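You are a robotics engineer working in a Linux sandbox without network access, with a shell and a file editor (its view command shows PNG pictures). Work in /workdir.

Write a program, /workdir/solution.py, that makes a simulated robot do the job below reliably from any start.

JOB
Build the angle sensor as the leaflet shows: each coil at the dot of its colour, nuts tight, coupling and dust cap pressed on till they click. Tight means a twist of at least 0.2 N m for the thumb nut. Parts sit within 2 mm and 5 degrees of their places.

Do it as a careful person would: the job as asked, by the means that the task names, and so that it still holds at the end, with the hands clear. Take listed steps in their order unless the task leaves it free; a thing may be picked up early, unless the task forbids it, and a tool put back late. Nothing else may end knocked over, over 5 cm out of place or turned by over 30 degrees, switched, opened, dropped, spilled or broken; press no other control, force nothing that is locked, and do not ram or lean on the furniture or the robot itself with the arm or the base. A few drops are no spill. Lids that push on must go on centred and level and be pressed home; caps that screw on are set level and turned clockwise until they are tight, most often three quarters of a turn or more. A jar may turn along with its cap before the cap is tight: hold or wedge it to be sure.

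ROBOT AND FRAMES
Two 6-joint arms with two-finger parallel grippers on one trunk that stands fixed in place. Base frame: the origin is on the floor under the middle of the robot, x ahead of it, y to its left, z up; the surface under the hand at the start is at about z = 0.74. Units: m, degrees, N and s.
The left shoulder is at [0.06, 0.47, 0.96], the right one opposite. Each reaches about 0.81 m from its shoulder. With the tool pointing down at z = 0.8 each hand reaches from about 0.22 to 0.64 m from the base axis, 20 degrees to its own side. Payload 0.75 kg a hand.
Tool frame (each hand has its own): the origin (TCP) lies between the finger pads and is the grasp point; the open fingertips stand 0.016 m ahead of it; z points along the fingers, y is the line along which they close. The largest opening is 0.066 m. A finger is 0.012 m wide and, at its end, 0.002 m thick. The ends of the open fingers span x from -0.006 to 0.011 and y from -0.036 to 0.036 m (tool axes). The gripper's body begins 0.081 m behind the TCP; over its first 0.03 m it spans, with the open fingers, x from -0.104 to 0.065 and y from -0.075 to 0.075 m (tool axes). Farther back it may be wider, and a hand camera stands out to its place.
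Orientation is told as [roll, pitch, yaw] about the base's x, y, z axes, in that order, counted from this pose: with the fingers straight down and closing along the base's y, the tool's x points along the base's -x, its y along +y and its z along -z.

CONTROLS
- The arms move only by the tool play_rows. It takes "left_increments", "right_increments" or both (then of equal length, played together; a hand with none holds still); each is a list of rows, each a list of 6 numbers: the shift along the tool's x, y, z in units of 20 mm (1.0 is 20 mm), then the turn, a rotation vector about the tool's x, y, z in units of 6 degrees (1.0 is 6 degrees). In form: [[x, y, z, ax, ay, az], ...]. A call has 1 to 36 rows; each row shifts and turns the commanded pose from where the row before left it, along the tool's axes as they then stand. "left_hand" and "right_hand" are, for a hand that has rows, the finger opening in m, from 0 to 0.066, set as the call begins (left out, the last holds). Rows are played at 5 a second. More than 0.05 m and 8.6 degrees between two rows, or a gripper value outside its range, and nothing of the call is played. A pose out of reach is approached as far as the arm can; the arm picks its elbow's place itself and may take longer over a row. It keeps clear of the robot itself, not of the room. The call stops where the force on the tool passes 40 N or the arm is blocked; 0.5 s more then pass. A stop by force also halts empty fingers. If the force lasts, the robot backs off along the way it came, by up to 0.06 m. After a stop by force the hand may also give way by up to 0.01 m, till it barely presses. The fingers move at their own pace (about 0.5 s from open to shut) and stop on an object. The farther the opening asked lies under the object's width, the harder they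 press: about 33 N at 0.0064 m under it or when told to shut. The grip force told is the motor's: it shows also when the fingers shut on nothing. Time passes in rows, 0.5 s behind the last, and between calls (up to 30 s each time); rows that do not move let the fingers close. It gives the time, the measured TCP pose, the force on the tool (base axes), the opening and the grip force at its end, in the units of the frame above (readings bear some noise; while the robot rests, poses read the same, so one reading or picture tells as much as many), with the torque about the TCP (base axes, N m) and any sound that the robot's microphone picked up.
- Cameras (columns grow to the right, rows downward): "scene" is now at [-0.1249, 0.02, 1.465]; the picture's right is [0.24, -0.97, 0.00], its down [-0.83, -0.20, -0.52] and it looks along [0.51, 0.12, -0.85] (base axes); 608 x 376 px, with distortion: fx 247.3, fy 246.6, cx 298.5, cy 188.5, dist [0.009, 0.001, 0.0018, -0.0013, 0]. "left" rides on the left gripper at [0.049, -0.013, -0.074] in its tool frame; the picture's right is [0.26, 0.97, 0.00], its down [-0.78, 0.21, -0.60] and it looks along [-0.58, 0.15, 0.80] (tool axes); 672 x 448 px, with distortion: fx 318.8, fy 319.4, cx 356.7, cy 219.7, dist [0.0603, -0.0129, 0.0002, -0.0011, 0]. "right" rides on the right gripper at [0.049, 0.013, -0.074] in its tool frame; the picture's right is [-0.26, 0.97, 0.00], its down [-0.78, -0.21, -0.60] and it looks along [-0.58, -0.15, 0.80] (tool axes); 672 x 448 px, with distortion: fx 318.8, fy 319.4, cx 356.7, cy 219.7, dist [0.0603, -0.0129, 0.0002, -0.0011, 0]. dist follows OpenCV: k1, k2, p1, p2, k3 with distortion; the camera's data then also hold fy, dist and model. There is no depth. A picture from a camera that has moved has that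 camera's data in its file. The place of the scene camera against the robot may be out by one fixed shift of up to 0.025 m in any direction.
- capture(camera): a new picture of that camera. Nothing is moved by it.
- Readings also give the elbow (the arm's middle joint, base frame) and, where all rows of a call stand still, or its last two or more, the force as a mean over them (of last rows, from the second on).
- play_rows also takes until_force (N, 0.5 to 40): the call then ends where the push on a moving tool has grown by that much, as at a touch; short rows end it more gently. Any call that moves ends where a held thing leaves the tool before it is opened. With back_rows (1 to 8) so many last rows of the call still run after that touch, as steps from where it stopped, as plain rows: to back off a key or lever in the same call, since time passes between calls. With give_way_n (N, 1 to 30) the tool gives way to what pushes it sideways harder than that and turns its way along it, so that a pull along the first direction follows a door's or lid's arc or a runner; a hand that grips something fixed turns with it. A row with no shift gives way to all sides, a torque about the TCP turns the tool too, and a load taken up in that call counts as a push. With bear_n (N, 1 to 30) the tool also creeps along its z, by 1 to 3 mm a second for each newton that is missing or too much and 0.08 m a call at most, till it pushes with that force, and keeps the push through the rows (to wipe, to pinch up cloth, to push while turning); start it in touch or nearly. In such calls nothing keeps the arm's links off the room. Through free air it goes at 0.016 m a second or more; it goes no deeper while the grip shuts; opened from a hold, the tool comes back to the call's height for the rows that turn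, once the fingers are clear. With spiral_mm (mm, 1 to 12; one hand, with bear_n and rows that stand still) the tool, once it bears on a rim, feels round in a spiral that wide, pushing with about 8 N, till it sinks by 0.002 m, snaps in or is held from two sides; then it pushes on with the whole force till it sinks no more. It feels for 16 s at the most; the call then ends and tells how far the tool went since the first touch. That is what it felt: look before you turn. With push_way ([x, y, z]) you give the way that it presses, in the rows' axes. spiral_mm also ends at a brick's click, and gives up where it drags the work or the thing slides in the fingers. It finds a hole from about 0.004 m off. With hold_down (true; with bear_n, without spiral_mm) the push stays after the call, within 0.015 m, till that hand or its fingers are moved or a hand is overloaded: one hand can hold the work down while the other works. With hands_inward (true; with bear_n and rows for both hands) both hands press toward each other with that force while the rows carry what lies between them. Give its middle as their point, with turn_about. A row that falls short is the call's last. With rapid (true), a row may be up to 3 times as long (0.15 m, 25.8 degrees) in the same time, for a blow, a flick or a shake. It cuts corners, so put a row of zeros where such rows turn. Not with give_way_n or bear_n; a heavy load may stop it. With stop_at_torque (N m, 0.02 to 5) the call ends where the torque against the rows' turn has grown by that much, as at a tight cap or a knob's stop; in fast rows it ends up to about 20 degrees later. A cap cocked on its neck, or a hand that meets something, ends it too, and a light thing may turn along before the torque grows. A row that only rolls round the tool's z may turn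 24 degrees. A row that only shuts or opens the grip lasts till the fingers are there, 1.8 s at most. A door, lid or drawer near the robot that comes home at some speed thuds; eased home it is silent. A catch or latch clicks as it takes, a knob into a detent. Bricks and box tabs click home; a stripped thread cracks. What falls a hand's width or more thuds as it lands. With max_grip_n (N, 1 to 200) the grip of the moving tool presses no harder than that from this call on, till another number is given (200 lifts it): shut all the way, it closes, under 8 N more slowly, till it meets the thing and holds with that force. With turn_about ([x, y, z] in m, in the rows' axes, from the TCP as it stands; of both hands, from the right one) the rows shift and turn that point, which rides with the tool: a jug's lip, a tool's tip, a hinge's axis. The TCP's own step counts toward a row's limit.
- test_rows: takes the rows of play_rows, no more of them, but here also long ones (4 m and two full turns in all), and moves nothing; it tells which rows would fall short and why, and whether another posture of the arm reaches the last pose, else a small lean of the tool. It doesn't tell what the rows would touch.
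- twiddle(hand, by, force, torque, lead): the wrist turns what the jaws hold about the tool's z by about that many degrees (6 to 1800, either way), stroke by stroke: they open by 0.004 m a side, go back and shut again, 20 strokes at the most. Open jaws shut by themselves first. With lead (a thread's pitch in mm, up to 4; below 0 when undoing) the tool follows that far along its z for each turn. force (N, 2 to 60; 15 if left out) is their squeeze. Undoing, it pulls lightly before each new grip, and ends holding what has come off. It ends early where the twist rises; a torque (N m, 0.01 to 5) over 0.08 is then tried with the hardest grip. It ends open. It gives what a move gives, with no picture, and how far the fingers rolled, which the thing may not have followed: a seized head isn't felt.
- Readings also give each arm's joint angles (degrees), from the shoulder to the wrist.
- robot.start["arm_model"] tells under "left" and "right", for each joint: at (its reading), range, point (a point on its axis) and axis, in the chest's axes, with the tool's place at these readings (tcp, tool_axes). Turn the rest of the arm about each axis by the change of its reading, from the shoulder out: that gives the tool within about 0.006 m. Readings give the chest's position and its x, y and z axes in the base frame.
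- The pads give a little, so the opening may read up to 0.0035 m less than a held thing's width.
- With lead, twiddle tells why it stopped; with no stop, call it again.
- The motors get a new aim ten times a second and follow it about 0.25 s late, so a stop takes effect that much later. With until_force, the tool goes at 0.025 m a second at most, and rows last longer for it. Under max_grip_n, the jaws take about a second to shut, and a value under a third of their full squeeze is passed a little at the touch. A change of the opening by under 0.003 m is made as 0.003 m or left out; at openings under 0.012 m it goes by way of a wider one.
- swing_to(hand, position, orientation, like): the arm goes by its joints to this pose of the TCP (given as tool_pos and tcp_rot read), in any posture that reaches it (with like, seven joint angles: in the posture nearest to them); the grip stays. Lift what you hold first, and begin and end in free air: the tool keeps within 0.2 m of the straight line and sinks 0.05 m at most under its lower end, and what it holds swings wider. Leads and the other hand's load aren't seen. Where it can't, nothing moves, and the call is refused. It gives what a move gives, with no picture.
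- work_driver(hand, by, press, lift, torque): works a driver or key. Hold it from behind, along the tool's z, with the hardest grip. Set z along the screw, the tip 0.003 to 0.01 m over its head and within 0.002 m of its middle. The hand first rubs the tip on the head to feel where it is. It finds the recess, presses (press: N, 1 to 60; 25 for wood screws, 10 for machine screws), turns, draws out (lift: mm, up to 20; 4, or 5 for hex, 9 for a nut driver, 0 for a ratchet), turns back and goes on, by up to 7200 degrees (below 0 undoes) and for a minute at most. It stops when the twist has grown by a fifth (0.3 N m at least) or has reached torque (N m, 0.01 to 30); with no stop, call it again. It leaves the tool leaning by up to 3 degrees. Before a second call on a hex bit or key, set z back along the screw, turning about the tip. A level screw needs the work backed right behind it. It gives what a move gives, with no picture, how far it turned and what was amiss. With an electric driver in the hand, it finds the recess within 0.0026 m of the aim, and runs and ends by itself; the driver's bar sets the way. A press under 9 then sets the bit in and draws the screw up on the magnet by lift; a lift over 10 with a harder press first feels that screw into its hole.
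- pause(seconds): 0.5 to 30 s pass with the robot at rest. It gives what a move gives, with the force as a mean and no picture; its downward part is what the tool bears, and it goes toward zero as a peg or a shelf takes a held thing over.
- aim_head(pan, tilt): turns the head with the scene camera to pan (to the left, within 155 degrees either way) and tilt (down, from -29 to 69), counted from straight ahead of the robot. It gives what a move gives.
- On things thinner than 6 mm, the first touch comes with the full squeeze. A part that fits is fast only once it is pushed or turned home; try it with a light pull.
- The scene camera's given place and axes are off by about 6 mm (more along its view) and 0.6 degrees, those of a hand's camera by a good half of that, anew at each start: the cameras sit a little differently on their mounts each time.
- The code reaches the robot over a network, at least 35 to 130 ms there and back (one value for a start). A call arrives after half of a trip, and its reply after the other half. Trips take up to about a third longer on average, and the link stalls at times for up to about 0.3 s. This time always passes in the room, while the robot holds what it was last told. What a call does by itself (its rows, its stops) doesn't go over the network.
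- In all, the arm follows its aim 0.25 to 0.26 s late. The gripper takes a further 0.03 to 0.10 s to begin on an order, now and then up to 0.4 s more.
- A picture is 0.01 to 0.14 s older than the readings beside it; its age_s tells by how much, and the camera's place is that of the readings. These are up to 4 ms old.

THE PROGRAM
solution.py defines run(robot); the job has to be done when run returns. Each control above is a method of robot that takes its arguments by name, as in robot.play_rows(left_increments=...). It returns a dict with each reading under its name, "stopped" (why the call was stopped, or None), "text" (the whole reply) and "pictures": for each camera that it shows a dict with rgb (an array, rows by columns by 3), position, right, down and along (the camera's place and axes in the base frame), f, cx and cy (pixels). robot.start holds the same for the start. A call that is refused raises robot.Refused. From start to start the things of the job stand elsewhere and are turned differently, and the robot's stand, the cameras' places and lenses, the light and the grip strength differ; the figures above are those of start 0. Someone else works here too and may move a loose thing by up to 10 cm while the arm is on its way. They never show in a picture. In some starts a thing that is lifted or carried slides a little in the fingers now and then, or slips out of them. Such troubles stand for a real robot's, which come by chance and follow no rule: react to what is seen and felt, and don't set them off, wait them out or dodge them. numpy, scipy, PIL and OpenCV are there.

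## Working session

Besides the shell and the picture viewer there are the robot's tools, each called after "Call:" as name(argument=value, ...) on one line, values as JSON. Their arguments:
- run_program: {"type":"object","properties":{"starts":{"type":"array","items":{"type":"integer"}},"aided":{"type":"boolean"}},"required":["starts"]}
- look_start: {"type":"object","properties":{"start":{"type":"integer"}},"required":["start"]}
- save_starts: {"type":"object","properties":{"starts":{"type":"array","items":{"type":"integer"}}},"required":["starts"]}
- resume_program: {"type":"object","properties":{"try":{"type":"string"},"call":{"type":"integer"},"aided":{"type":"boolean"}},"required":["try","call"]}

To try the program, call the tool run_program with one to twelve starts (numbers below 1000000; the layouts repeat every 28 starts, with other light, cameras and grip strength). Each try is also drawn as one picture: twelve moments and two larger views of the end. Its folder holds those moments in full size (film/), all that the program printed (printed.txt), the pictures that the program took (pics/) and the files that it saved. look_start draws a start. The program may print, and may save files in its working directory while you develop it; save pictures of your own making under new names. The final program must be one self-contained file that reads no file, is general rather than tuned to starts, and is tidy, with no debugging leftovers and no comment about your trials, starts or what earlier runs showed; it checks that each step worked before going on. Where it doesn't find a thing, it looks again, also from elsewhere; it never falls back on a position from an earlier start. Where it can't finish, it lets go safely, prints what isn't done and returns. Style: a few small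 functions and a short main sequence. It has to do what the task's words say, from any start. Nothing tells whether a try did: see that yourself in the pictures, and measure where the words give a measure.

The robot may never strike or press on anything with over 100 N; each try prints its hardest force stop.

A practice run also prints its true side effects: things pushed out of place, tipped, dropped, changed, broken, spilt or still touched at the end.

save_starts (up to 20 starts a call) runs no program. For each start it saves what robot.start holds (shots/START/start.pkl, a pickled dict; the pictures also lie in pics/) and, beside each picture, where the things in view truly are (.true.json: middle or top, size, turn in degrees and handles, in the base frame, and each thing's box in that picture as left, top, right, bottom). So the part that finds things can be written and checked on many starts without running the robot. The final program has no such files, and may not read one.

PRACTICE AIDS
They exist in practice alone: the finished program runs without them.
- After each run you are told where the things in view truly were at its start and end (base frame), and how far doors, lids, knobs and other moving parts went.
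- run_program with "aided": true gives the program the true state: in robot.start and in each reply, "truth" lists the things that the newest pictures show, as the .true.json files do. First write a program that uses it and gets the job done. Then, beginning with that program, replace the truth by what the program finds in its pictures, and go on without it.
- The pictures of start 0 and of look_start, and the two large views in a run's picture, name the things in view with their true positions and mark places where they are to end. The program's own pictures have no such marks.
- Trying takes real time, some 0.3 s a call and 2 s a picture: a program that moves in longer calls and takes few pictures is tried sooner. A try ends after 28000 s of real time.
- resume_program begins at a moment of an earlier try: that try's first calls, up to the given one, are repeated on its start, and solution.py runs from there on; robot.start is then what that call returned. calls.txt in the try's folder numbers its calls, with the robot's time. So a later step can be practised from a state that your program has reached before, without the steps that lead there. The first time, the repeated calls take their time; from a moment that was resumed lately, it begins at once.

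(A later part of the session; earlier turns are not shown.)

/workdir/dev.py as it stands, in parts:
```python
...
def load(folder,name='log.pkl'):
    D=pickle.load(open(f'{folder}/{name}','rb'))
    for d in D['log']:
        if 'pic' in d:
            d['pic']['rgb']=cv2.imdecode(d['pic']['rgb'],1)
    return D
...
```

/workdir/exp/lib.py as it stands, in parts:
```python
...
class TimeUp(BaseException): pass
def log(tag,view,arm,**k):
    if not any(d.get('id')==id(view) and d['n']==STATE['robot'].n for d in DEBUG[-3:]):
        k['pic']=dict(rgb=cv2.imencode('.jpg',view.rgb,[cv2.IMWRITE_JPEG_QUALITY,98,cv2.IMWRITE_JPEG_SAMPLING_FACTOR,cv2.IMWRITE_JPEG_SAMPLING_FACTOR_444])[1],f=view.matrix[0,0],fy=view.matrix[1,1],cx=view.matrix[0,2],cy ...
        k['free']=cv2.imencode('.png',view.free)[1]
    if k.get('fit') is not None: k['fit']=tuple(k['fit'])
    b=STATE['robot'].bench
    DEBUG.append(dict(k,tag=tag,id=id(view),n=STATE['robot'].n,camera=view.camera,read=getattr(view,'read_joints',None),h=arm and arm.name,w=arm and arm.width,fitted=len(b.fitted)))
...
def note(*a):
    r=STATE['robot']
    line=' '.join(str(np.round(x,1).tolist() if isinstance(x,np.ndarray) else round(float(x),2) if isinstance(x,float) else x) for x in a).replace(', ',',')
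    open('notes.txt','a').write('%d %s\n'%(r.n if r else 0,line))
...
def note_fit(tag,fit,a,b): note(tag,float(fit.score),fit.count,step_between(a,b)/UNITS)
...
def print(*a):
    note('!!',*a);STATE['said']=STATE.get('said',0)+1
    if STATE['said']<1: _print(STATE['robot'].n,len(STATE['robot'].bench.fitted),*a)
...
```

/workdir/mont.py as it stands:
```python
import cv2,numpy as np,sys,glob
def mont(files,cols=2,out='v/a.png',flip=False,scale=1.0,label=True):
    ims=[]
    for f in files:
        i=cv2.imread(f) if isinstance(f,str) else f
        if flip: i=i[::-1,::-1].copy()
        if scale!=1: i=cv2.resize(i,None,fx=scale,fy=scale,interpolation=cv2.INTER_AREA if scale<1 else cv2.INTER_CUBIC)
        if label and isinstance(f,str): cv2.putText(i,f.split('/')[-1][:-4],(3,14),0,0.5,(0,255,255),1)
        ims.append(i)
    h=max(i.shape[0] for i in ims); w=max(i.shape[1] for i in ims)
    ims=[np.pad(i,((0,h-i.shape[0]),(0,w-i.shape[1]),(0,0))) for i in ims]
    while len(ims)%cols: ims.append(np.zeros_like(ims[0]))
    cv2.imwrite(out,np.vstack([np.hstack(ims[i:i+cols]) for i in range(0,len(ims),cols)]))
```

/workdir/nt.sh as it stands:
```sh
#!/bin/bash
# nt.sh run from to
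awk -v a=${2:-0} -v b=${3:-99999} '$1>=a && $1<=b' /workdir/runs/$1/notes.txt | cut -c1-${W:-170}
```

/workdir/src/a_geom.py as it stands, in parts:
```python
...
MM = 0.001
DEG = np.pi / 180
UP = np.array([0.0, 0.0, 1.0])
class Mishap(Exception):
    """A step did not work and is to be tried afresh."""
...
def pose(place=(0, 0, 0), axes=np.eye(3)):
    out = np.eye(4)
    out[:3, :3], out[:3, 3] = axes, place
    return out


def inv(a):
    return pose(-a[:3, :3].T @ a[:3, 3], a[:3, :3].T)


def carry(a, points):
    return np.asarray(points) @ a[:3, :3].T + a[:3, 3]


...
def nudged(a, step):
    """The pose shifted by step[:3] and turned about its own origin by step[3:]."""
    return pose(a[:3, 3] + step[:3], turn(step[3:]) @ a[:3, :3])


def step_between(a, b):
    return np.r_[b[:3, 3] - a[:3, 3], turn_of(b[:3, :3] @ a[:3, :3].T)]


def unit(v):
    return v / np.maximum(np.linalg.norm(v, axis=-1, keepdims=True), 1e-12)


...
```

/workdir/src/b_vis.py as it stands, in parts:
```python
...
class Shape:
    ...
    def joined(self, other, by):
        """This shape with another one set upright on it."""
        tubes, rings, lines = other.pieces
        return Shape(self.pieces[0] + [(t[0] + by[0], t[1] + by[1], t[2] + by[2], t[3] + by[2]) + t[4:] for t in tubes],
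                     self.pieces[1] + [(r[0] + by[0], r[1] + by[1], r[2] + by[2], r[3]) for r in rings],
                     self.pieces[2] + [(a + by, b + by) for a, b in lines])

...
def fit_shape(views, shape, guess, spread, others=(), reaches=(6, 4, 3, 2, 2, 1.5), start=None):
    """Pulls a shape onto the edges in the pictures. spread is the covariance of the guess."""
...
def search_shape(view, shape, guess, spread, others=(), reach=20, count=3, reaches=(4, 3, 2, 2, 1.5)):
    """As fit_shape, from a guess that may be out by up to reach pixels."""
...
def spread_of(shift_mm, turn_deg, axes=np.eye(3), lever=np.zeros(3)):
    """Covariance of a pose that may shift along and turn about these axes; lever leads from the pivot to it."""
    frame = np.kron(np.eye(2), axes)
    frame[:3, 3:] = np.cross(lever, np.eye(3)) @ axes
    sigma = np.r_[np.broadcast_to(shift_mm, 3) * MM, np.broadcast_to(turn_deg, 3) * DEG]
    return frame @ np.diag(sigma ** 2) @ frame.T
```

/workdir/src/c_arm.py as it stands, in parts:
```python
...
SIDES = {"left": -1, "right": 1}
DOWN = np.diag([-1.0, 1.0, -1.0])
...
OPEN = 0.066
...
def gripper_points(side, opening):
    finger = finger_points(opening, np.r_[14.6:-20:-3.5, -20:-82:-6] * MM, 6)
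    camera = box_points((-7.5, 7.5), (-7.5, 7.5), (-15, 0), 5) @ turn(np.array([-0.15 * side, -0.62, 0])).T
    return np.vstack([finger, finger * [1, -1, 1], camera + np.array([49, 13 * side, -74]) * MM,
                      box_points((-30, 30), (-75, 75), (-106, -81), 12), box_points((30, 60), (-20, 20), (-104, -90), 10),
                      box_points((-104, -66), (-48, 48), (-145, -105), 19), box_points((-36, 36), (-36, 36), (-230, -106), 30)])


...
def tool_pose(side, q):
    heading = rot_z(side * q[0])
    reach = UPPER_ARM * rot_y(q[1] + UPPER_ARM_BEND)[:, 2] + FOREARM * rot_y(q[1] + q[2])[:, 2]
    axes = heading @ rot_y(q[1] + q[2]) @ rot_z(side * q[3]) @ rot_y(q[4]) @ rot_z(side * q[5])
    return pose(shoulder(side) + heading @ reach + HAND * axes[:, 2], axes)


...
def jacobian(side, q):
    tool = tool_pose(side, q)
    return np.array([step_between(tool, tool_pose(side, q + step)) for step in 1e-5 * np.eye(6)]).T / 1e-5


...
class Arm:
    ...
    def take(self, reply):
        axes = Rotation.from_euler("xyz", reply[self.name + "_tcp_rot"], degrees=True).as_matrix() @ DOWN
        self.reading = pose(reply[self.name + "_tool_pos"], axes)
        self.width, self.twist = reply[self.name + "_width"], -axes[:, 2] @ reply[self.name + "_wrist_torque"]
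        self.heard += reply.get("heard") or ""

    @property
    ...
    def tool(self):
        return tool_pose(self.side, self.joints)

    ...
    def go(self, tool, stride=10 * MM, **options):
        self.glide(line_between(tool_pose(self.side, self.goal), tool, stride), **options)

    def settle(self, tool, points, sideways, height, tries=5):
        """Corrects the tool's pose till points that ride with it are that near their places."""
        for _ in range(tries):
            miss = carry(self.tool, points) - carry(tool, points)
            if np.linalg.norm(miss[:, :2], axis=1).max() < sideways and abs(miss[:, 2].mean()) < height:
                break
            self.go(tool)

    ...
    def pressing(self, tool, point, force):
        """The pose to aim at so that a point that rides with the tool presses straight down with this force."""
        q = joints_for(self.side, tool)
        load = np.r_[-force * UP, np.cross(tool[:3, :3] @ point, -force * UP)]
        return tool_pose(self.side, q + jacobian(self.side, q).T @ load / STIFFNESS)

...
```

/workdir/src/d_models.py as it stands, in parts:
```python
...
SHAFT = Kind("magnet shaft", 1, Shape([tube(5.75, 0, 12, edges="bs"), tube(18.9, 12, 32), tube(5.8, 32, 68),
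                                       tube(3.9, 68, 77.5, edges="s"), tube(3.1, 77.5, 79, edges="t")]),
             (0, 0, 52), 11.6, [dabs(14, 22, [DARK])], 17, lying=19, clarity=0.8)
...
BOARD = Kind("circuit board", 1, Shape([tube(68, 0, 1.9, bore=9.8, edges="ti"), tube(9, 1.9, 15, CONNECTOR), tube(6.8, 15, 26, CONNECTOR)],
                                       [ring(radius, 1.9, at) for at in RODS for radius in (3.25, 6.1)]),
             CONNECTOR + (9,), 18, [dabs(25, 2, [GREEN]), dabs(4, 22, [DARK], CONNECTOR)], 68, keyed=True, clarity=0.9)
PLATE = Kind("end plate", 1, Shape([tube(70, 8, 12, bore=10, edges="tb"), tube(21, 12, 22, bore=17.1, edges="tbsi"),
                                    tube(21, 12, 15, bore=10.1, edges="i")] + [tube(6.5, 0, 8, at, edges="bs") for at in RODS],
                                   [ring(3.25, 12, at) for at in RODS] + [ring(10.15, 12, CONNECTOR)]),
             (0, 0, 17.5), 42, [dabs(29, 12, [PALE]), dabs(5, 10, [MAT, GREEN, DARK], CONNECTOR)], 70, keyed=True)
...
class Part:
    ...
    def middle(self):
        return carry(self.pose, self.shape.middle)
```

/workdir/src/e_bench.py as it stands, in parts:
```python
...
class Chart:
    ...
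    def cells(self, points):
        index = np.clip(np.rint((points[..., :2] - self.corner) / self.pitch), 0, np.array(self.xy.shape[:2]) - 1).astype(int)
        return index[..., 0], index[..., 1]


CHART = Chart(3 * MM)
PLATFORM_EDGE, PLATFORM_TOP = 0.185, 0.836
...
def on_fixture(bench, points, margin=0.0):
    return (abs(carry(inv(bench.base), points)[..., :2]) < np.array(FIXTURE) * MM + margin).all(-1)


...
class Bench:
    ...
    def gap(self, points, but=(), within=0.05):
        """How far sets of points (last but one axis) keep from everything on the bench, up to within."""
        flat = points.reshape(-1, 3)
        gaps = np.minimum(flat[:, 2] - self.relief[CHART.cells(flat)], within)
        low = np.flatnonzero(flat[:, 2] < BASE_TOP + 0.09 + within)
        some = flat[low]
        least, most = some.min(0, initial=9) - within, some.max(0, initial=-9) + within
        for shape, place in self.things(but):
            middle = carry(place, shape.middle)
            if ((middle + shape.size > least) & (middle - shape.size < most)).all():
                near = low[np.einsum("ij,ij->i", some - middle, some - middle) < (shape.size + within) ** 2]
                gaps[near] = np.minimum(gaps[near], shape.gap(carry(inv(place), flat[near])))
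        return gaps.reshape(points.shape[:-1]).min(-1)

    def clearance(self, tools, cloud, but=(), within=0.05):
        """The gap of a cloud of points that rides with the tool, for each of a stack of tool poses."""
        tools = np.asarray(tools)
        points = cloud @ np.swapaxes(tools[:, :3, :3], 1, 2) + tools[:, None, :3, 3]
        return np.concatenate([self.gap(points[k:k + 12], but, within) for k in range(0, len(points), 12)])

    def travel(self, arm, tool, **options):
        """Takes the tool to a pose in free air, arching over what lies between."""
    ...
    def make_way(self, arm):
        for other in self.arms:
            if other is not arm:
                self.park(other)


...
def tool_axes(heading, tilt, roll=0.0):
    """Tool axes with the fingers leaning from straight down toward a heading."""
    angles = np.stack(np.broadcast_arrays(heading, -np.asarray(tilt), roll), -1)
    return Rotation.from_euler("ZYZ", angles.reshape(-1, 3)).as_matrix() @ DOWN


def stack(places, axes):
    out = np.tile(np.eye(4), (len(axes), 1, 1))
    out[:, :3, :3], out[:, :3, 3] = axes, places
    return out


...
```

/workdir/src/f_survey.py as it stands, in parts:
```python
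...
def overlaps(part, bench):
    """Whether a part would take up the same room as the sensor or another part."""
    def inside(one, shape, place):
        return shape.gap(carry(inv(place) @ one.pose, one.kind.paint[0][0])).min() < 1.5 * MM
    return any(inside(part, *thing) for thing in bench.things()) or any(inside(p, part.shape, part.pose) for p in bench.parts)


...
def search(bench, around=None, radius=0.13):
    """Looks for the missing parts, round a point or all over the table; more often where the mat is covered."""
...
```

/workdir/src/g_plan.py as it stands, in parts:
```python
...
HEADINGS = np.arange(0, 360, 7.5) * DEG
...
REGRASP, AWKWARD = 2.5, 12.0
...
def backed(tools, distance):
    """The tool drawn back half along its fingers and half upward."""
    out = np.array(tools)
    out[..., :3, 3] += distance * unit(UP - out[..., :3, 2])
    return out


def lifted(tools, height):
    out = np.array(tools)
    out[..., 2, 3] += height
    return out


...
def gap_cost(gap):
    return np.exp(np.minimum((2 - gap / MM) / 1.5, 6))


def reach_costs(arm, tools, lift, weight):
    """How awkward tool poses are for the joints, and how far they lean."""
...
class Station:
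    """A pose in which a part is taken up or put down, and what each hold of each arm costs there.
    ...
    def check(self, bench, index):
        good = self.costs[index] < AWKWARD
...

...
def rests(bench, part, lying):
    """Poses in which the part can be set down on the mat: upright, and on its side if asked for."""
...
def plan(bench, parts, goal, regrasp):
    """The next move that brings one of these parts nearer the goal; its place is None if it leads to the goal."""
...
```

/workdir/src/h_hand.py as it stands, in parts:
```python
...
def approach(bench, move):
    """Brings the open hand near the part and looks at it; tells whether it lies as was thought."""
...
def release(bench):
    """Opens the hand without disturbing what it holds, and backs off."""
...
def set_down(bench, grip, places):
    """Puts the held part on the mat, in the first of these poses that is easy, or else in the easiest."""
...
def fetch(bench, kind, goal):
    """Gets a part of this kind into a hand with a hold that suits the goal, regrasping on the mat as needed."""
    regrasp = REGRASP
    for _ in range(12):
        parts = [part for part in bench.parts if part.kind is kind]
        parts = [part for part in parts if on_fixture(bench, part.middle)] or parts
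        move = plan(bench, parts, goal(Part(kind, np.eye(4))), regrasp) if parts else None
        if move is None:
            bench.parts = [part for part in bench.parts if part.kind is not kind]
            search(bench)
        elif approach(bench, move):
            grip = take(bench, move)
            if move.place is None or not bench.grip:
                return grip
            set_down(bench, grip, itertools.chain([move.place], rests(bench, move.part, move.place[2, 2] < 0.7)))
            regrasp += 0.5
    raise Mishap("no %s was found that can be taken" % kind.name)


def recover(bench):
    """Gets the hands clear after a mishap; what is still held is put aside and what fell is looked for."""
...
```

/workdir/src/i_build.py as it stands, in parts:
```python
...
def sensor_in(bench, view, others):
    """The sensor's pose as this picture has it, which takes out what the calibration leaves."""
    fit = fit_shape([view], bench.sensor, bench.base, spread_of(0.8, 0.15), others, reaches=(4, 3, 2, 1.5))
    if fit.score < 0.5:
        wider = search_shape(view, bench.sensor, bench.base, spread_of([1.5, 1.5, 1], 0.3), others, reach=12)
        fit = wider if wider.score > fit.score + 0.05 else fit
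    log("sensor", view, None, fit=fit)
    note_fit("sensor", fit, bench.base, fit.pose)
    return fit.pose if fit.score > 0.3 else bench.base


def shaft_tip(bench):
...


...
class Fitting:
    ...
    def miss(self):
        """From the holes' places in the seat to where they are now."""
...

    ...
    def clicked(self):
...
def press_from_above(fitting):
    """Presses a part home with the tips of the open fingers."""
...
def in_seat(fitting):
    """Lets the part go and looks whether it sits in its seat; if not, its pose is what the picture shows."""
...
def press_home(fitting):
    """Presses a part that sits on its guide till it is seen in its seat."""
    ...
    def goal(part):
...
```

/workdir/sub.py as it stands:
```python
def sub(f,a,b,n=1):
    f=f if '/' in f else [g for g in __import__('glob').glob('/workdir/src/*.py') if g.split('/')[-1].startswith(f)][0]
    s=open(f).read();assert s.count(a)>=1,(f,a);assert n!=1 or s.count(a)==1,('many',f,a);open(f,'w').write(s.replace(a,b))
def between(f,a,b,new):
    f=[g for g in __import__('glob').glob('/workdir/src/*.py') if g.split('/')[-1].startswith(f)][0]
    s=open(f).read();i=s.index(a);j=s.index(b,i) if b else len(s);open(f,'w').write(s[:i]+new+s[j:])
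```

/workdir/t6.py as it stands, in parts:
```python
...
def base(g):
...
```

```bash
cd /workdir && cat > t56.py <<'E'
from dev import *
for run in sorted(glob.glob('runs/050_*')):
  L=pickle.load(open(run+'/log.pkl','rb'));out=[]
  for c in L['calls'][:1000]:
    r=c['reply']
    for h,a in c['arms'].items():
        sd=SIDES[h]
        rd=pose(r[h+'_tool_pos'],Rotation.from_euler("xyz", r[h+"_tcp_rot"], degrees=True).as_matrix() @ DOWN)
        cl=gripper_points(sd,round(r[h+'_width'],3));P=carry(rd,cl)
        g=np.hypot(np.maximum(P[:,0]-PLATFORM_EDGE,0),np.maximum(P[:,2]-PLATFORM_TOP,0));k=g.argmin()
        err=(rd[:3,3]-tool_pose(sd,a['goal'])[:3,3])/MM
        if g[k]<.022: out.append('%d %s gap %.0f at %s pt %s errz %.0f'%(c['n'],h[0],g[k]/MM,(P[k]/MM).round().astype(int).tolist(),(cl[k]/MM).round().astype(int).tolist(),err[2]))
  print(run,len(out));print('\n'.join(out[:60] if '9' in run[-1] else out[::8]))
E
python t56.py
```

```text
runs/050_start1 10
372 r gap 2 at [185, 4, 838] pt [30, 75, -81] errz 2
382 r gap 7 at [186, 82, 843] pt [30, 75, -81] errz 0
runs/050_start15 0

runs/050_start2 0

runs/050_start3 0

runs/050_start4 0

runs/050_start5 26
93 l gap 16 at [200, 21, 842] pt [-22, 56, -32] errz -1
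176 l gap 12 at [196, 233, 841] pt [29, 45, -50] errz 2
526 l gap 0 at [185, 20, 817] pt [-28, -46, -50] errz -1
671 l gap 13 at [179, 165, 849] pt [30, 75, -81] errz -0
runs/050_start6 0

runs/050_start7 0

runs/050_start8 18
494 l gap 20 at [203, 143, 844] pt [-22, 56, -32] errz 1
635 l gap 9 at [186, 1, 845] pt [-30, 63, -81] errz 0
734 l gap 6 at [186, -56, 841] pt [10, -75, -81] errz 2
runs/050_start9 88
131 l gap 15 at [185, 246, 851] pt [20, -75, -81] errz -0
132 l gap 14 at [185, 246, 850] pt [20, -75, -81] errz -0
209 l gap 13 at [187, 201, 849] pt [20, -75, -81] errz -0
210 l gap 13 at [186, 201, 849] pt [20, -75, -81] errz -0
211 l gap 13 at [185, 201, 849] pt [20, -75, -81] errz -0
443 r gap 17 at [200, -131, 844] pt [-19, -53, -26] errz -3
445 r gap 11 at [195, -138, 839] pt [-27, -41, -44] errz 3
446 r gap 10 at [195, -139, 838] pt [-27, -41, -44] errz 2
447 r gap 9 at [194, -140, 837] pt [-27, -41, -44] errz 0
448 r gap 7 at [192, -137, 829] pt [-29, -43, -56] errz 0
449 r gap 7 at [192, -138, 828] pt [-29, -43, -56] errz -0
450 r gap 7 at [192, -143, 828] pt [-29, -38, -56] errz -0
451 r gap 20 at [201, -153, 847] pt [-19, -29, -26] errz -1
453 r gap 20 at [204, -155, 841] pt [-16, -26, -20] errz 1
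457 r gap 18 at [203, -431, 841] pt [60, -20, -97] errz -1
458 r gap 17 at [201, -431, 841] pt [60, -20, -104] errz 3
459 r gap 17 at [201, -431, 841] pt [60, -20, -104] errz 0
460 r gap 17 at [202, -431, 841] pt [60, -20, -104] errz 0
523 l gap 14 at [196, 36, 845] pt [26, 61, -44] errz -1
525 l gap 12 at [194, -40, 844] pt [61, -4, -78] errz -0
526 l gap 13 at [195, -38, 844] pt [59, -5, -75] errz 2
527 l gap 12 at [193, -38, 846] pt [61, -4, -78] errz 1
528 l gap 11 at [193, -38, 844] pt [61, -4, -78] errz -1
529 l gap 12 at [195, -39, 843] pt [59, -5, -75] errz 1
530 l gap 12 at [194, -39, 843] pt [59, -5, -75] errz 1
531 l gap 1 at [184, -23, 837] pt [60, 12, -90] errz -1
532 l gap 1 at [184, -23, 837] pt [60, 12, -90] errz -1
533 l gap 1 at [185, -24, 837] pt [60, 12, -90] errz -0
569 l gap 5 at [189, 173, 838] pt [-22, -56, -32] errz 1
571 l gap 10 at [195, 170, 836] pt [-29, -47, -56] errz -1
572 l gap 11 at [196, 169, 836] pt [-29, -47, -56] errz -1
573 l gap 6 at [184, 198, 842] pt [-10, -75, -81] errz -1
574 l gap 8 at [184, 197, 844] pt [-10, -75, -81] errz 0
575 l gap 8 at [184, 197, 844] pt [-10, -75, -81] errz 1
576 l gap 7 at [185, 197, 843] pt [-10, -75, -81] errz 0
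577 l gap 8 at [185, 198, 844] pt [-10, -75, -81] errz 0
628 l gap 2 at [186, 45, 838] pt [22, 56, -32] errz 5
629 l gap 0 at [184, 59, 829] pt [4, 53, -26] errz 1
631 l gap 4 at [187, 35, 840] pt [26, 44, -44] errz 22
632 l gap 0 at [185, 43, 831] pt [17, 46, -50] errz 8
633 l gap 0 at [184, 40, 826] pt [17, 46, -50] errz 3
634 l gap 0 at [184, 39, 825] pt [17, 46, -50] errz 2
635 l gap 0 at [184, 40, 823] pt [17, 46, -50] errz 1
636 l gap 0 at [184, 39, 812] pt [17, 46, -50] errz 10
637 l gap 0 at [185, 33, 807] pt [26, 44, -44] errz 2
640 r gap 7 at [192, 93, 838] pt [-19, -53, -26] errz -1
642 r gap 4 at [189, 90, 834] pt [-28, -46, -50] errz 1
643 r gap 7 at [192, 90, 835] pt [-28, -46, -50] errz 1
644 r gap 7 at [191, 89, 839] pt [-29, -47, -56] errz -1
645 r gap 7 at [192, 90, 834] pt [-28, -46, -50] errz 1
646 r gap 6 at [190, 89, 838] pt [-29, -47, -56] errz -1
647 r gap 4 at [189, 88, 817] pt [-29, -47, -56] errz -2
648 r gap 4 at [189, 89, 817] pt [-29, -47, -56] errz -2
649 r gap 4 at [189, 89, 817] pt [-29, -47, -56] errz -2
650 r gap 5 at [190, 90, 820] pt [-29, -47, -56] errz 0
651 r gap 7 at [192, 86, 821] pt [-29, -42, -56] errz 1
652 r gap 19 at [201, 80, 847] pt [-22, -35, -32] errz 1
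720 l gap 0 at [185, 68, 821] pt [-15, 49, -17] errz 0
722 l gap 0 at [185, 74, 814] pt [-24, 42, -38] errz -0
723 l gap 0 at [185, 70, 821] pt [-27, 44, -44] errz 0
```

```bash
cd /workdir && python t51.py 050_start7 left 100 128 | cut -c1-150; python - <<'E'
from dev import *
L=pickle.load(open('runs/050_start7/log.pkl','rb'))
c=[c for c in L['calls'] if c['n']==121][0];q=c['arms']['left']['goal'];print(q/DEG);print(jacobian(-1,q))
for c in L['calls'][119:128]: print(c['reply']['left_ft_force'],c['reply']['left_wrist_torque'],c['reply']['left_joint angles'])
E
```

```text
100 1 tip [ 4.  -2.7 15.7] err [ 2.3 -1.  -0.1] q-cmd [-0.3  3.  -0.7  0.2  0.5  0.1] way [-1.  1.] w 30.1 F [ 11 -14  -5] dt 1.0 {} 
101 1 tip [ 3.8 -2.7 17.7] err [ 2.  -1.   1.9] q-cmd [-0.3  2.7 -0.4  0.1  0.4  0.3] way [-1.  1.] w 30.1 F [ 10 -13  -5] dt 0.7 {} 
102 1 tip [ 1.  -1.5 16.7] err [-0.7  0.1  0.9] q-cmd [-0.1  2.2  0.6 -0.4  0.2  0.5] way [-1.  1.] w 30.1 F [ 12 -13  -4] dt 0.9 {} 
103 7 tip [ 2.8 -1.6 11.7] err [ 0.  -5.6  9.8] q-cmd [ 0.5 -0.  -0.1 -0.3 -0.2  0.2] way [1. 1.] w 30.1 F [-5  3  5] dt 1.9 {} 
104 13 tip [ 2.  -2.1 11.5] err [ 2.4 -3.1  8.7] q-cmd [-0.1  0.1  0.7 -0.6 -0.2  0.2] way [ 1. -1.] w 30.1 F [-2  2  5] dt 3.3 {} 
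105 13 tip [ 0.7 -0.8 12. ] err [ 1.3 -2.   9.2] q-cmd [-0.1 -0.2  1.2 -0.5 -0.2  0.3] way [ 1. -1.] w 30.1 F [0 1 4] dt 3.2 {} 
106 13 tip [-0.5 -1.2 11.8] err [-0.2 -2.1  9.1] q-cmd [ 0.  -0.4  1.5 -0.6 -0.1  0.6] way [ 1. -1.] w 30.1 F [-9 11  6] dt 3.2 {} 
107 13 tip [ 0.4 -2.3 11.8] err [-0.9 -3.   9.1] q-cmd [ 0.1 -0.3  1.4 -0.5 -0.   0.6] way [ 1. -1.] w 30.1 F [-9 10  7] dt 3.2 {} 
108 13 tip [ 0.8 -2.2 11.8] err [ 0.4 -3.8  9. ] q-cmd [-0.  -0.1  1.  -0.  -0.3 -0.1] way [ 1. -1.] w 30.1 F [-1  4  4] dt 3.2 {} 
109 13 tip [ 2.3 -2.1 11.1] err [ 0.2 -2.4  8.4] q-cmd [ 0.  -0.2  1.3 -0.7 -0.2  0.4] way [ 1. -1.] w 30.1 F [-8 11  4] dt 3.2 {} 
110 2 tip [ 2.2 -0.7 18.9] err [0.6 0.8 0.3] q-cmd [ 0.3  2.8 -0.6 -0.8  1.2  0.5] way [-1.  1.] w 30.1 F [10 -9 -4] dt 1.0 {} 
112 1 tip [ 2.3 -4.1 20.1] err [ 0.5 -1.7  1.3] q-cmd [-0.1  2.6 -0.2  0.2  0.3 -0.4] way [-1.  1.] w 30.1 F [ 11 -12  -4] dt 1.0 {} 
113 1 tip [ 2.4 -2.9 20.3] err [ 0.6 -0.5  1.5] q-cmd [ 0.2  2.5 -0.1 -0.3  0.5  0.4] way [-1.  1.] w 30.1 F [ 11 -11  -5] dt 0.7 {} 
114 13 tip [-0.4 -0.8 12.2] err [-1.2 -2.3  7.4] q-cmd [-0.  -0.4  1.8  0.1 -0.6 -0.1] way [ 1. -1.] w 30.1 F [-7 11  7] dt 3.2 {} 
115 2 tip [-0.3 -1.  12.2] err [ 0.1 -0.2  0. ] q-cmd [-0.   1.4  0.9 -0.  -0.1  0.1] way [ 0. -0.] w 30.1 F [ 10 -11  -3] dt 1.0 {} 
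116 1 tip [ 0.7 -1.8 13. ] err [ 1.  -0.9  0.7] q-cmd [-0.   1.5  0.8 -0.  -0.6 -0.1] way [ 0. -0.] w 40.0 F [ 3 -2  0] dt 1.9 {'hand': 0.04} 
117 5 tip [-13.7  12.   59.5] err [-1.9  0.8  0.1] q-cmd [-0.1  1.9  1.3 -0.1 -0.7  0.2] way [-1.  1.] w 40.0 F [  9 -10  -3] dt 1.5 {} 
118 4 tip [-1.  -3.6 31.3] err [-3.3 -1.  -2. ] q-cmd [ 0.4  0.6  1.2  0.5  0.3 -0.3] way [ 1. -1.] w 20.1 F [-10  10   1] dt 1.4 {'hand': 0.02} 
119 1 tip [ 3.8 -6.  26.7] err [ 1.2 -3.3  3.2] q-cmd [ 0.3  0.7  0.5  0.2 -0.  -0.5] way [ 1. -1.] w 20.1 F [-3  5  2] dt 0.8 {} 
120 1 tip [ 1.9 -2.2 22.3] err [-0.5  0.3 -1.1] q-cmd [ 0.2  2.5  0.4 -0.1 -0.   0.1] way [-1.  1.] w 20.1 F [ 11 -12  -4] dt 0.7 {} 
121 3 tip [ 2.  -1.6 18. ] err [-0.4  0.9 -0.1] q-cmd [0.1 0.4 1.3 0.3 0.4 0. ] way [ 1. -1.] w 20.1 F [-9 11  3] dt 1.2 {} 
122 4 tip [ 4.3  0.7 16.9] err [ 4.7 -0.1  9.3] q-cmd [-0.1 -0.2  0.3 -0.1 -0.5  0.4] way [1. 1.] w 19.8 F [ 0 -1  7] dt 1.3 {} 
123 5 tip [ 4.9  1.3 16.9] err [ 8.2 -3.  20.7] q-cmd [-0.1 -0.9 -0.  -0.3 -0.5  0.3] way [1. 1.] w 19.8 F [-3  4 11] dt 1.6 {} 
124 4 tip [ 6.6  2.6 15.8] err [12.9 -5.3 29.8] q-cmd [-0.3 -1.3 -0.4 -0.4 -1.   0.5] way [1. 1.] w 19.8 F [ 2  1 11] dt 1.3 {} 
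125 5 tip [ 7.8  3.9 14.3] err [17.3 -7.7 39.5] q-cmd [-0.5 -2.  -0.7  0.1 -1.3  0.3] way [1. 1.] w 20.1 F [ 1  0 17] dt 1.6 {} 
126 5 tip [ 7.8  3.9 14.3] err [ 20.6 -11.5  50.9] q-cmd [-0.5 -2.8 -1.   0.1 -1.5  0.5] way [1. 1.] w 19.8 F [ 0  0 22] dt 1.6 {} 
127 4 tip [ 8.3  4.  13.8] err [ 24.3 -15.3  60.3] q-cmd [-0.5 -3.3 -1.3 -0.2 -2.   0.8] way [1. 1.] w 19.8 F [ 9 -9 24] dt 1.3 {} 
128 4 tip [ 8.4  4.  13.8] err [ 27.9 -19.4  70.5] q-cmd [-0.5 -4.  -1.7 -0.4 -2.2  1. ] way [1. 1.] w 19.8 F [-2  3 28] dt 1.4 {} 
[49.47 59.97 51.97 -4.98 29.83  7.42]
[[-0.52 -0.11 -0.17 -0.08 -0.09  0.  ]
 [-0.46  0.13  0.2  -0.06  0.13  0.  ]
 [ 0.   -0.69 -0.4  -0.01 -0.12  0.  ]
 [ 0.    0.76  0.76 -0.6   0.78 -0.44]
 [-0.    0.65  0.65  0.7   0.62  0.44]
 [-1.    0.    0.    0.37  0.08  0.78]]
[11.1, -11.8, -4.5] [-0.1, -0.08, -0.04] [49.5, 59.4, 0.0, 52.3, -5.2, 30.2, 7.6]
[-8.9, 10.8, 3.1] [0.09, 0.07, 0.01] [49.4, 59.8, 0.0, 52.2, -4.6, 29.9, 7.1]
[0.1, -0.7, 7.3] [-0.2, -0.02, 0.08] [49.1, 59.9, 0.0, 52.4, -4.9, 29.7, 7.5]
[-3.1, 4.5, 10.8] [-0.26, -0.05, -0.04] [49.1, 59.8, 0.0, 52.4, -5.2, 29.6, 7.6]
[1.9, 0.9, 11.3] [-0.2, -0.05, 0.07] [49.0, 60.0, 0.0, 52.4, -5.4, 29.4, 7.8]
[0.9, 0.1, 17.4] [-0.43, 0.07, -0.03] [48.7, 60.0, 0.0, 52.5, -4.8, 29.2, 7.6]
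[0.4, -0.1, 21.5] [-0.29, 0.1, 0.04] [48.7, 60.0, 0.0, 52.6, -4.6, 29.2, 7.8]
[8.7, -8.6, 24.5] [-0.09, 0.3, 0.03] [48.7, 60.0, 0.0, 52.8, -5.0, 28.8, 8.1]
[-1.8, 2.7, 28.5] [-0.4, 0.07, -0.03] [48.7, 60.0, 0.0, 52.8, -5.1, 28.7, 8.4]
```

```bash
cd /workdir && cp -r src src_old3 && python - <<'E'
from sub import *
# force guard while settling
sub('c','''        self.heard += reply.get("heard") or ""
''','''        self.load = reply[self.name + "_ft_force"][2]
        self.heard += reply.get("heard") or ""
''')
sub('c','''        """Corrects the tool's pose till points that ride with it are that near their places."""''','''        """Corrects the tool's pose till points that ride with it are that near their places, or it rests on something."""''')
sub('c','''abs(miss[:, 2].mean()) < height:
''','''abs(miss[:, 2].mean()) < height or self.load > 15:
''')
# platform edge
sub('e','''        gaps = np.minimum(flat[:, 2] - self.relief[CHART.cells(flat)], within)
''','''        platform = np.hypot(*np.maximum(flat[:, ::2] - [PLATFORM_EDGE, PLATFORM_TOP], 0).T) - 4 * MM
        gaps = np.minimum(np.minimum(flat[:, 2] - self.relief[CHART.cells(flat)], platform), within)
''')
sub('f','''        return shape.gap(carry(inv(place) @ one.pose, one.kind.paint[0][0])).min() < 1.5 * MM
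''','''        within = shape.gap(carry(inv(place) @ one.pose, one.kind.paint[0][0])) < 1.5 * MM
        return within.mean() > (0.6 if shape is BOARD.shape else 0)
''')
sub('f','''the same room as the sensor or another part."""''','''the same room as the sensor or another part; the board may overhang one."""')
sub('g','''        lean = 1 + some[:, 2, 2]
        costs[steep] = np.where(room > 0, np.exp(-abs(room) / (2.5 * DEG)) + weight * lean * (1 + 3 * lean), np.inf)
''','''        lean, strain = 1 + some[:, 2, 2], 1.5 * np.exp(-abs(room) / (2.5 * DEG)) + 5 * (room < 0)
        costs[steep] = np.where(room > -DEG, strain + weight * lean * (1 + 3 * lean), np.inf)
''')
sub('g','''def stances(part):''','''def shut_in(bench, part):
    """Whether the part lies where the finished sensor would leave the hands little room to take it."""
    if part.middle[0] < bench.base[0, 3]:
        return False
    later = copy.copy(bench)
    later.sensor = bench.sensor.joined(PLATE.shape, 40 * MM * UP).joined(SHAFT.shape, MM * UP)
    station = Station(later, part, part.pose)
    for index in range(len(bench.arms)):
        station.check(later, index)
    return station.summary.min() > 4


def stances(part):''')
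sub('a','import functools\n','import copy\nimport functools\n')
open('src/g_plan.py','a').write('''

def pressing_pose(bench, arm, part, point, opening):
    """The cost of the squarest way to set the fingertips on a point, the tool's pose and the spot that touches."""
    tilt, heading = (g.ravel() for g in np.meshgrid(np.arange(-50, 51, 5) * DEG, HEADINGS))
    axes, tips = tool_axes(heading, tilt), (np.outer(np.sign(tilt), [5, 0, 0]) + [4, 0, 15.6]) * MM
    tools = stack(point - (axes @ tips[..., None])[..., 0], axes)
    costs = reach_costs(arm, tools, 0.03, 5) + 0.05 * np.linalg.norm(axes - arm.tool[:3, :3], axis=(1, 2))
    good = np.isfinite(costs)
    if good.any():
        near, wide = (gripper_points(arm.side, width) for width in (opening, OPEN))
        ways = [(tools[good], near), (lifted(tools[good], 0.01), near[::2]), (backed(tools[good], 0.05), wide[::3])]
        costs[good] += gap_cost(np.min([bench.clearance(way, cloud, [part], 0.01) for way, cloud in ways], 0) - MM)
    best = costs.argmin()
    return costs[best], tools[best], tips[best]
''')
between('h','def fetch(','def recover(','''def choose(bench, kind, goal, regrasp):
    """The next move for a part of this kind: one that is astray on the sensor comes first, then one it would shut in."""
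    parts = [part for part in bench.parts if part.kind is kind]
    parts = [part for part in parts if on_fixture(bench, part.middle)] or parts
    for group in ([part for part in parts if len(parts) > 1 and shut_in(bench, part)], parts):
        move = group and plan(bench, group, goal(Part(kind, np.eye(4))), regrasp)
        if move:
            return move
    return None


def fetch(bench, kind, goal):
    """Gets a part of this kind into a hand with a hold that suits the goal, regrasping on the mat as needed."""
    regrasp, searches = REGRASP, 0
    for _ in range(12):
        move = choose(bench, kind, goal, regrasp)
        if move is None:
            if searches == 2:
                break
            bench.parts = [part for part in bench.parts if part.kind is not kind]
            search(bench)
            searches += 1
        elif approach(bench, move):
            grip = take(bench, move)
            if move.place is None or not bench.grip:
                return grip
            set_down(bench, grip, itertools.chain([move.place], rests(bench, move.part, move.place[2, 2] < 0.7)))
            regrasp += 0.5
    raise Mishap("no %s was found that can be taken" % kind.name)


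''')
between('i','def press_from_above(','def in_seat(','''def press_from_above(fitting, point, opening):
    """Presses on a point of the part with the fingertips, harder and harder, till that has sunk to its place."""
    bench, seat = fitting.bench, fitting.seat
    ways = {arm: pressing_pose(bench, arm, fitting.grip.part, point, opening) for arm in bench.arms}
    arm = fitting.arm = min(ways, key=lambda a: ways[a][0] + (a is not fitting.arm))
    (_, tool, tip), over, height = ways[arm], seat.gate + 4 * MM, seat.short
    bench.make_way(arm)
    bench.travel(arm, lifted(tool, over + 0.015), opening=opening)
    arm.go(lifted(tool, over))
    arm.settle(lifted(tool, over), [tip], 0.8 * MM, 2 * MM)
    arm.move(lifted(tool, height), 2 * MM)
    for force in (4, 8, 12, 16, 20, 24, 28, 32, 35):
        before, height = height, (carry(arm.tool, tip) - point)[2]
        note("press", force, (carry(arm.tool, tip) - point) / MM, arm.heard, arm.name[0], ways[arm][0], int(np.arccos(-tool[2, 2]) / DEG))
        if force > 20 and before - 0.3 * MM < height < 0.5 * MM or arm.move(arm.pressing(lifted(tool, height), tip, force), 3 * MM):
            break
    arm.goal = arm.joints
    arm.move(lifted(tool, over))
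    arm.go(backed(tool, 0.05))


''')
sub('i','''            and -3 * MM < fit.pose[2, 3] - home[2, 3] < 1.5 * MM and fit.pose[2, 2] > np.cos((3.5 + 1.5 * lean) * DEG)]''',
'''            and -3 * MM < fit.pose[2, 3] - home[2, 3] < 1.5 * MM and fit.pose[2, 2] > np.cos(slant * DEG)]''')
sub('i','''    lean = 5 if part.kind is SHAFT else 0.5
''','''    lean = 5 if part.kind is SHAFT else 0.5
    slant = 11 if seat.finish is in_seat and not part.kind.keyed else 4.25
''')
between('i','def press_home(','# ---------------------------------------------------------------- the thumb','''def press_home(fitting):
    """Presses a part that sits on its guide till it is seen in its seat; if it is cocked, on its high edge."""
    bench, part, kind = fitting.bench, fitting.grip.part, fitting.seat.kind
    cocked = not bench.grip
    release(bench)
    if fitting.clicked() and in_seat(fitting):
        return True
    for _ in range(5):
        top = carry(bench.base @ fitting.seat.pose, kind.height * UP)
        if cocked and part.pose[2, 2] < np.cos(4.25 * DEG):
            press_from_above(fitting, top - 0.4 * kind.width * unit(part.pose[:3, 2] * [1, 1, 0]), 0.0)
        press_from_above(fitting, top, max(kind.width - 0.012, 0.012))
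        if in_seat(fitting):
            return True
        if np.linalg.norm(part.middle[:2] - top[:2]) > 5 * MM:
            break
        cocked = True
    return False


''')
between('i','def sensor_in(','def shaft_tip(','''def sensor_in(bench, view, others):
    """The sensor's pose as this picture has it, which takes out what the calibration leaves.
    The bench follows where the sensor has plainly shifted on its fixture."""
    fit = fit_shape([view], bench.sensor, bench.base, spread_of(0.8, 0.15), others, reaches=(4, 3, 2, 1.5))
    if fit.score < 0.5:
        spread = spread_of([2.5, 2.5, 1], [0.3, 0.3, 2]) if fit.count > 400 else spread_of([1.5, 1.5, 1], 0.3)
        wider = search_shape(view, bench.sensor, bench.base, spread, others, reach=16, reaches=(6, 4, 3, 2, 2, 1.5))
        fit = wider if wider.score > fit.score + 0.05 else fit
    log("sensor", view, None, fit=fit)
    note_fit("sensor", fit, bench.base, fit.pose)
    shift = step_between(bench.base, fit.pose) * [1, 1, 0, 0, 0, 1]
    if fit.score > 0.45 and fit.count > 400 and np.linalg.norm(shift * [1, 1, 0, 0, 0, 0.06]) > 1.5 * MM:
        note("BASE MOVED")
        bench.base = nudged(bench.base, 0.8 * shift)
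    return fit.pose if fit.score > 0.3 else bench.base


''')
sub('exp/lib.py','''    if STATE['said']<1:''','''    if 'was found that' in str(a):
        STATE['lost']=STATE.get('lost',0)+1
        if STATE['lost']>1: raise TimeUp()
    if STATE['said']<1:''')
E
cat exp/res.py; cat exp/res.txt; W=110 ./nt.sh 050_start1 200 400 | grep sensor | head -30
```

```text
def run(robot):
    import glob
    best=[]
    for line in open('/workdir/exp/res.txt').read().strip().split('\n'):
        run_,n,upto=line.split()
        bench=restore(robot,run_,int(n))
        best.append((sum(np.linalg.norm(a.reading[:3,3]-robot.start[a.name+'_tool_pos']) for a in bench.arms),line))
    run_,n,upto=min(best)[1].split()
    if min(best)[0]>0.002: _print('MISMATCH',min(best))
    bench=restore(robot,run_,int(n));build(bench,int(upto))
036_start22 522 15
204 sensor 0.75 671 [-0.4,-0.4,-0.1,-0.0,0.0,0.0]
260 sensor 0.75 650 [-0.6,-0.4,0.1,-0.1,-0.0,0.0]
278 sensor 0.74 583 [-0.5,-0.2,0.0,-0.0,-0.1,-0.0]
307 sensor 0.17 368 [0.4,-0.2,-0.4,0.0,-0.0,0.1]
320 sensor 0.19 364 [-0.3,-0.2,0.4,-0.0,-0.0,0.0]
332 sensor 0.2 338 [0.4,-1.1,-0.2,-0.0,-0.1,0.0]
344 sensor 0.17 375 [0.2,-0.0,-0.1,0.0,0.0,0.0]
356 sensor 0.24 337 [-0.3,-1.1,-0.0,0.1,-0.1,0.3]
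388 sensor 0.2 400 [0.2,-0.0,0.1,-0.0,0.1,-0.0]  File "<stdin>", line 110
    sub('i','''            and -3 * MM < fit.pose[2, 3] - home[2, 3] < 1.5 * MM and fit.pose[2, 2] > np.cos((3.5 + 1.5 * lean) * DEG)]''',
                                                                                                                                     ^
SyntaxError: closing parenthesis ']' does not match opening parenthesis '(' on line 20
```

```bash
cd /tmp/bash_jobs.$UID/ && ls -t | head -3 && ls $(ls -t | sed -n 2p); cd /workdir; python show.py s1 050_start1 307 388
```

```text
53c560005f50
53c560005f50
```

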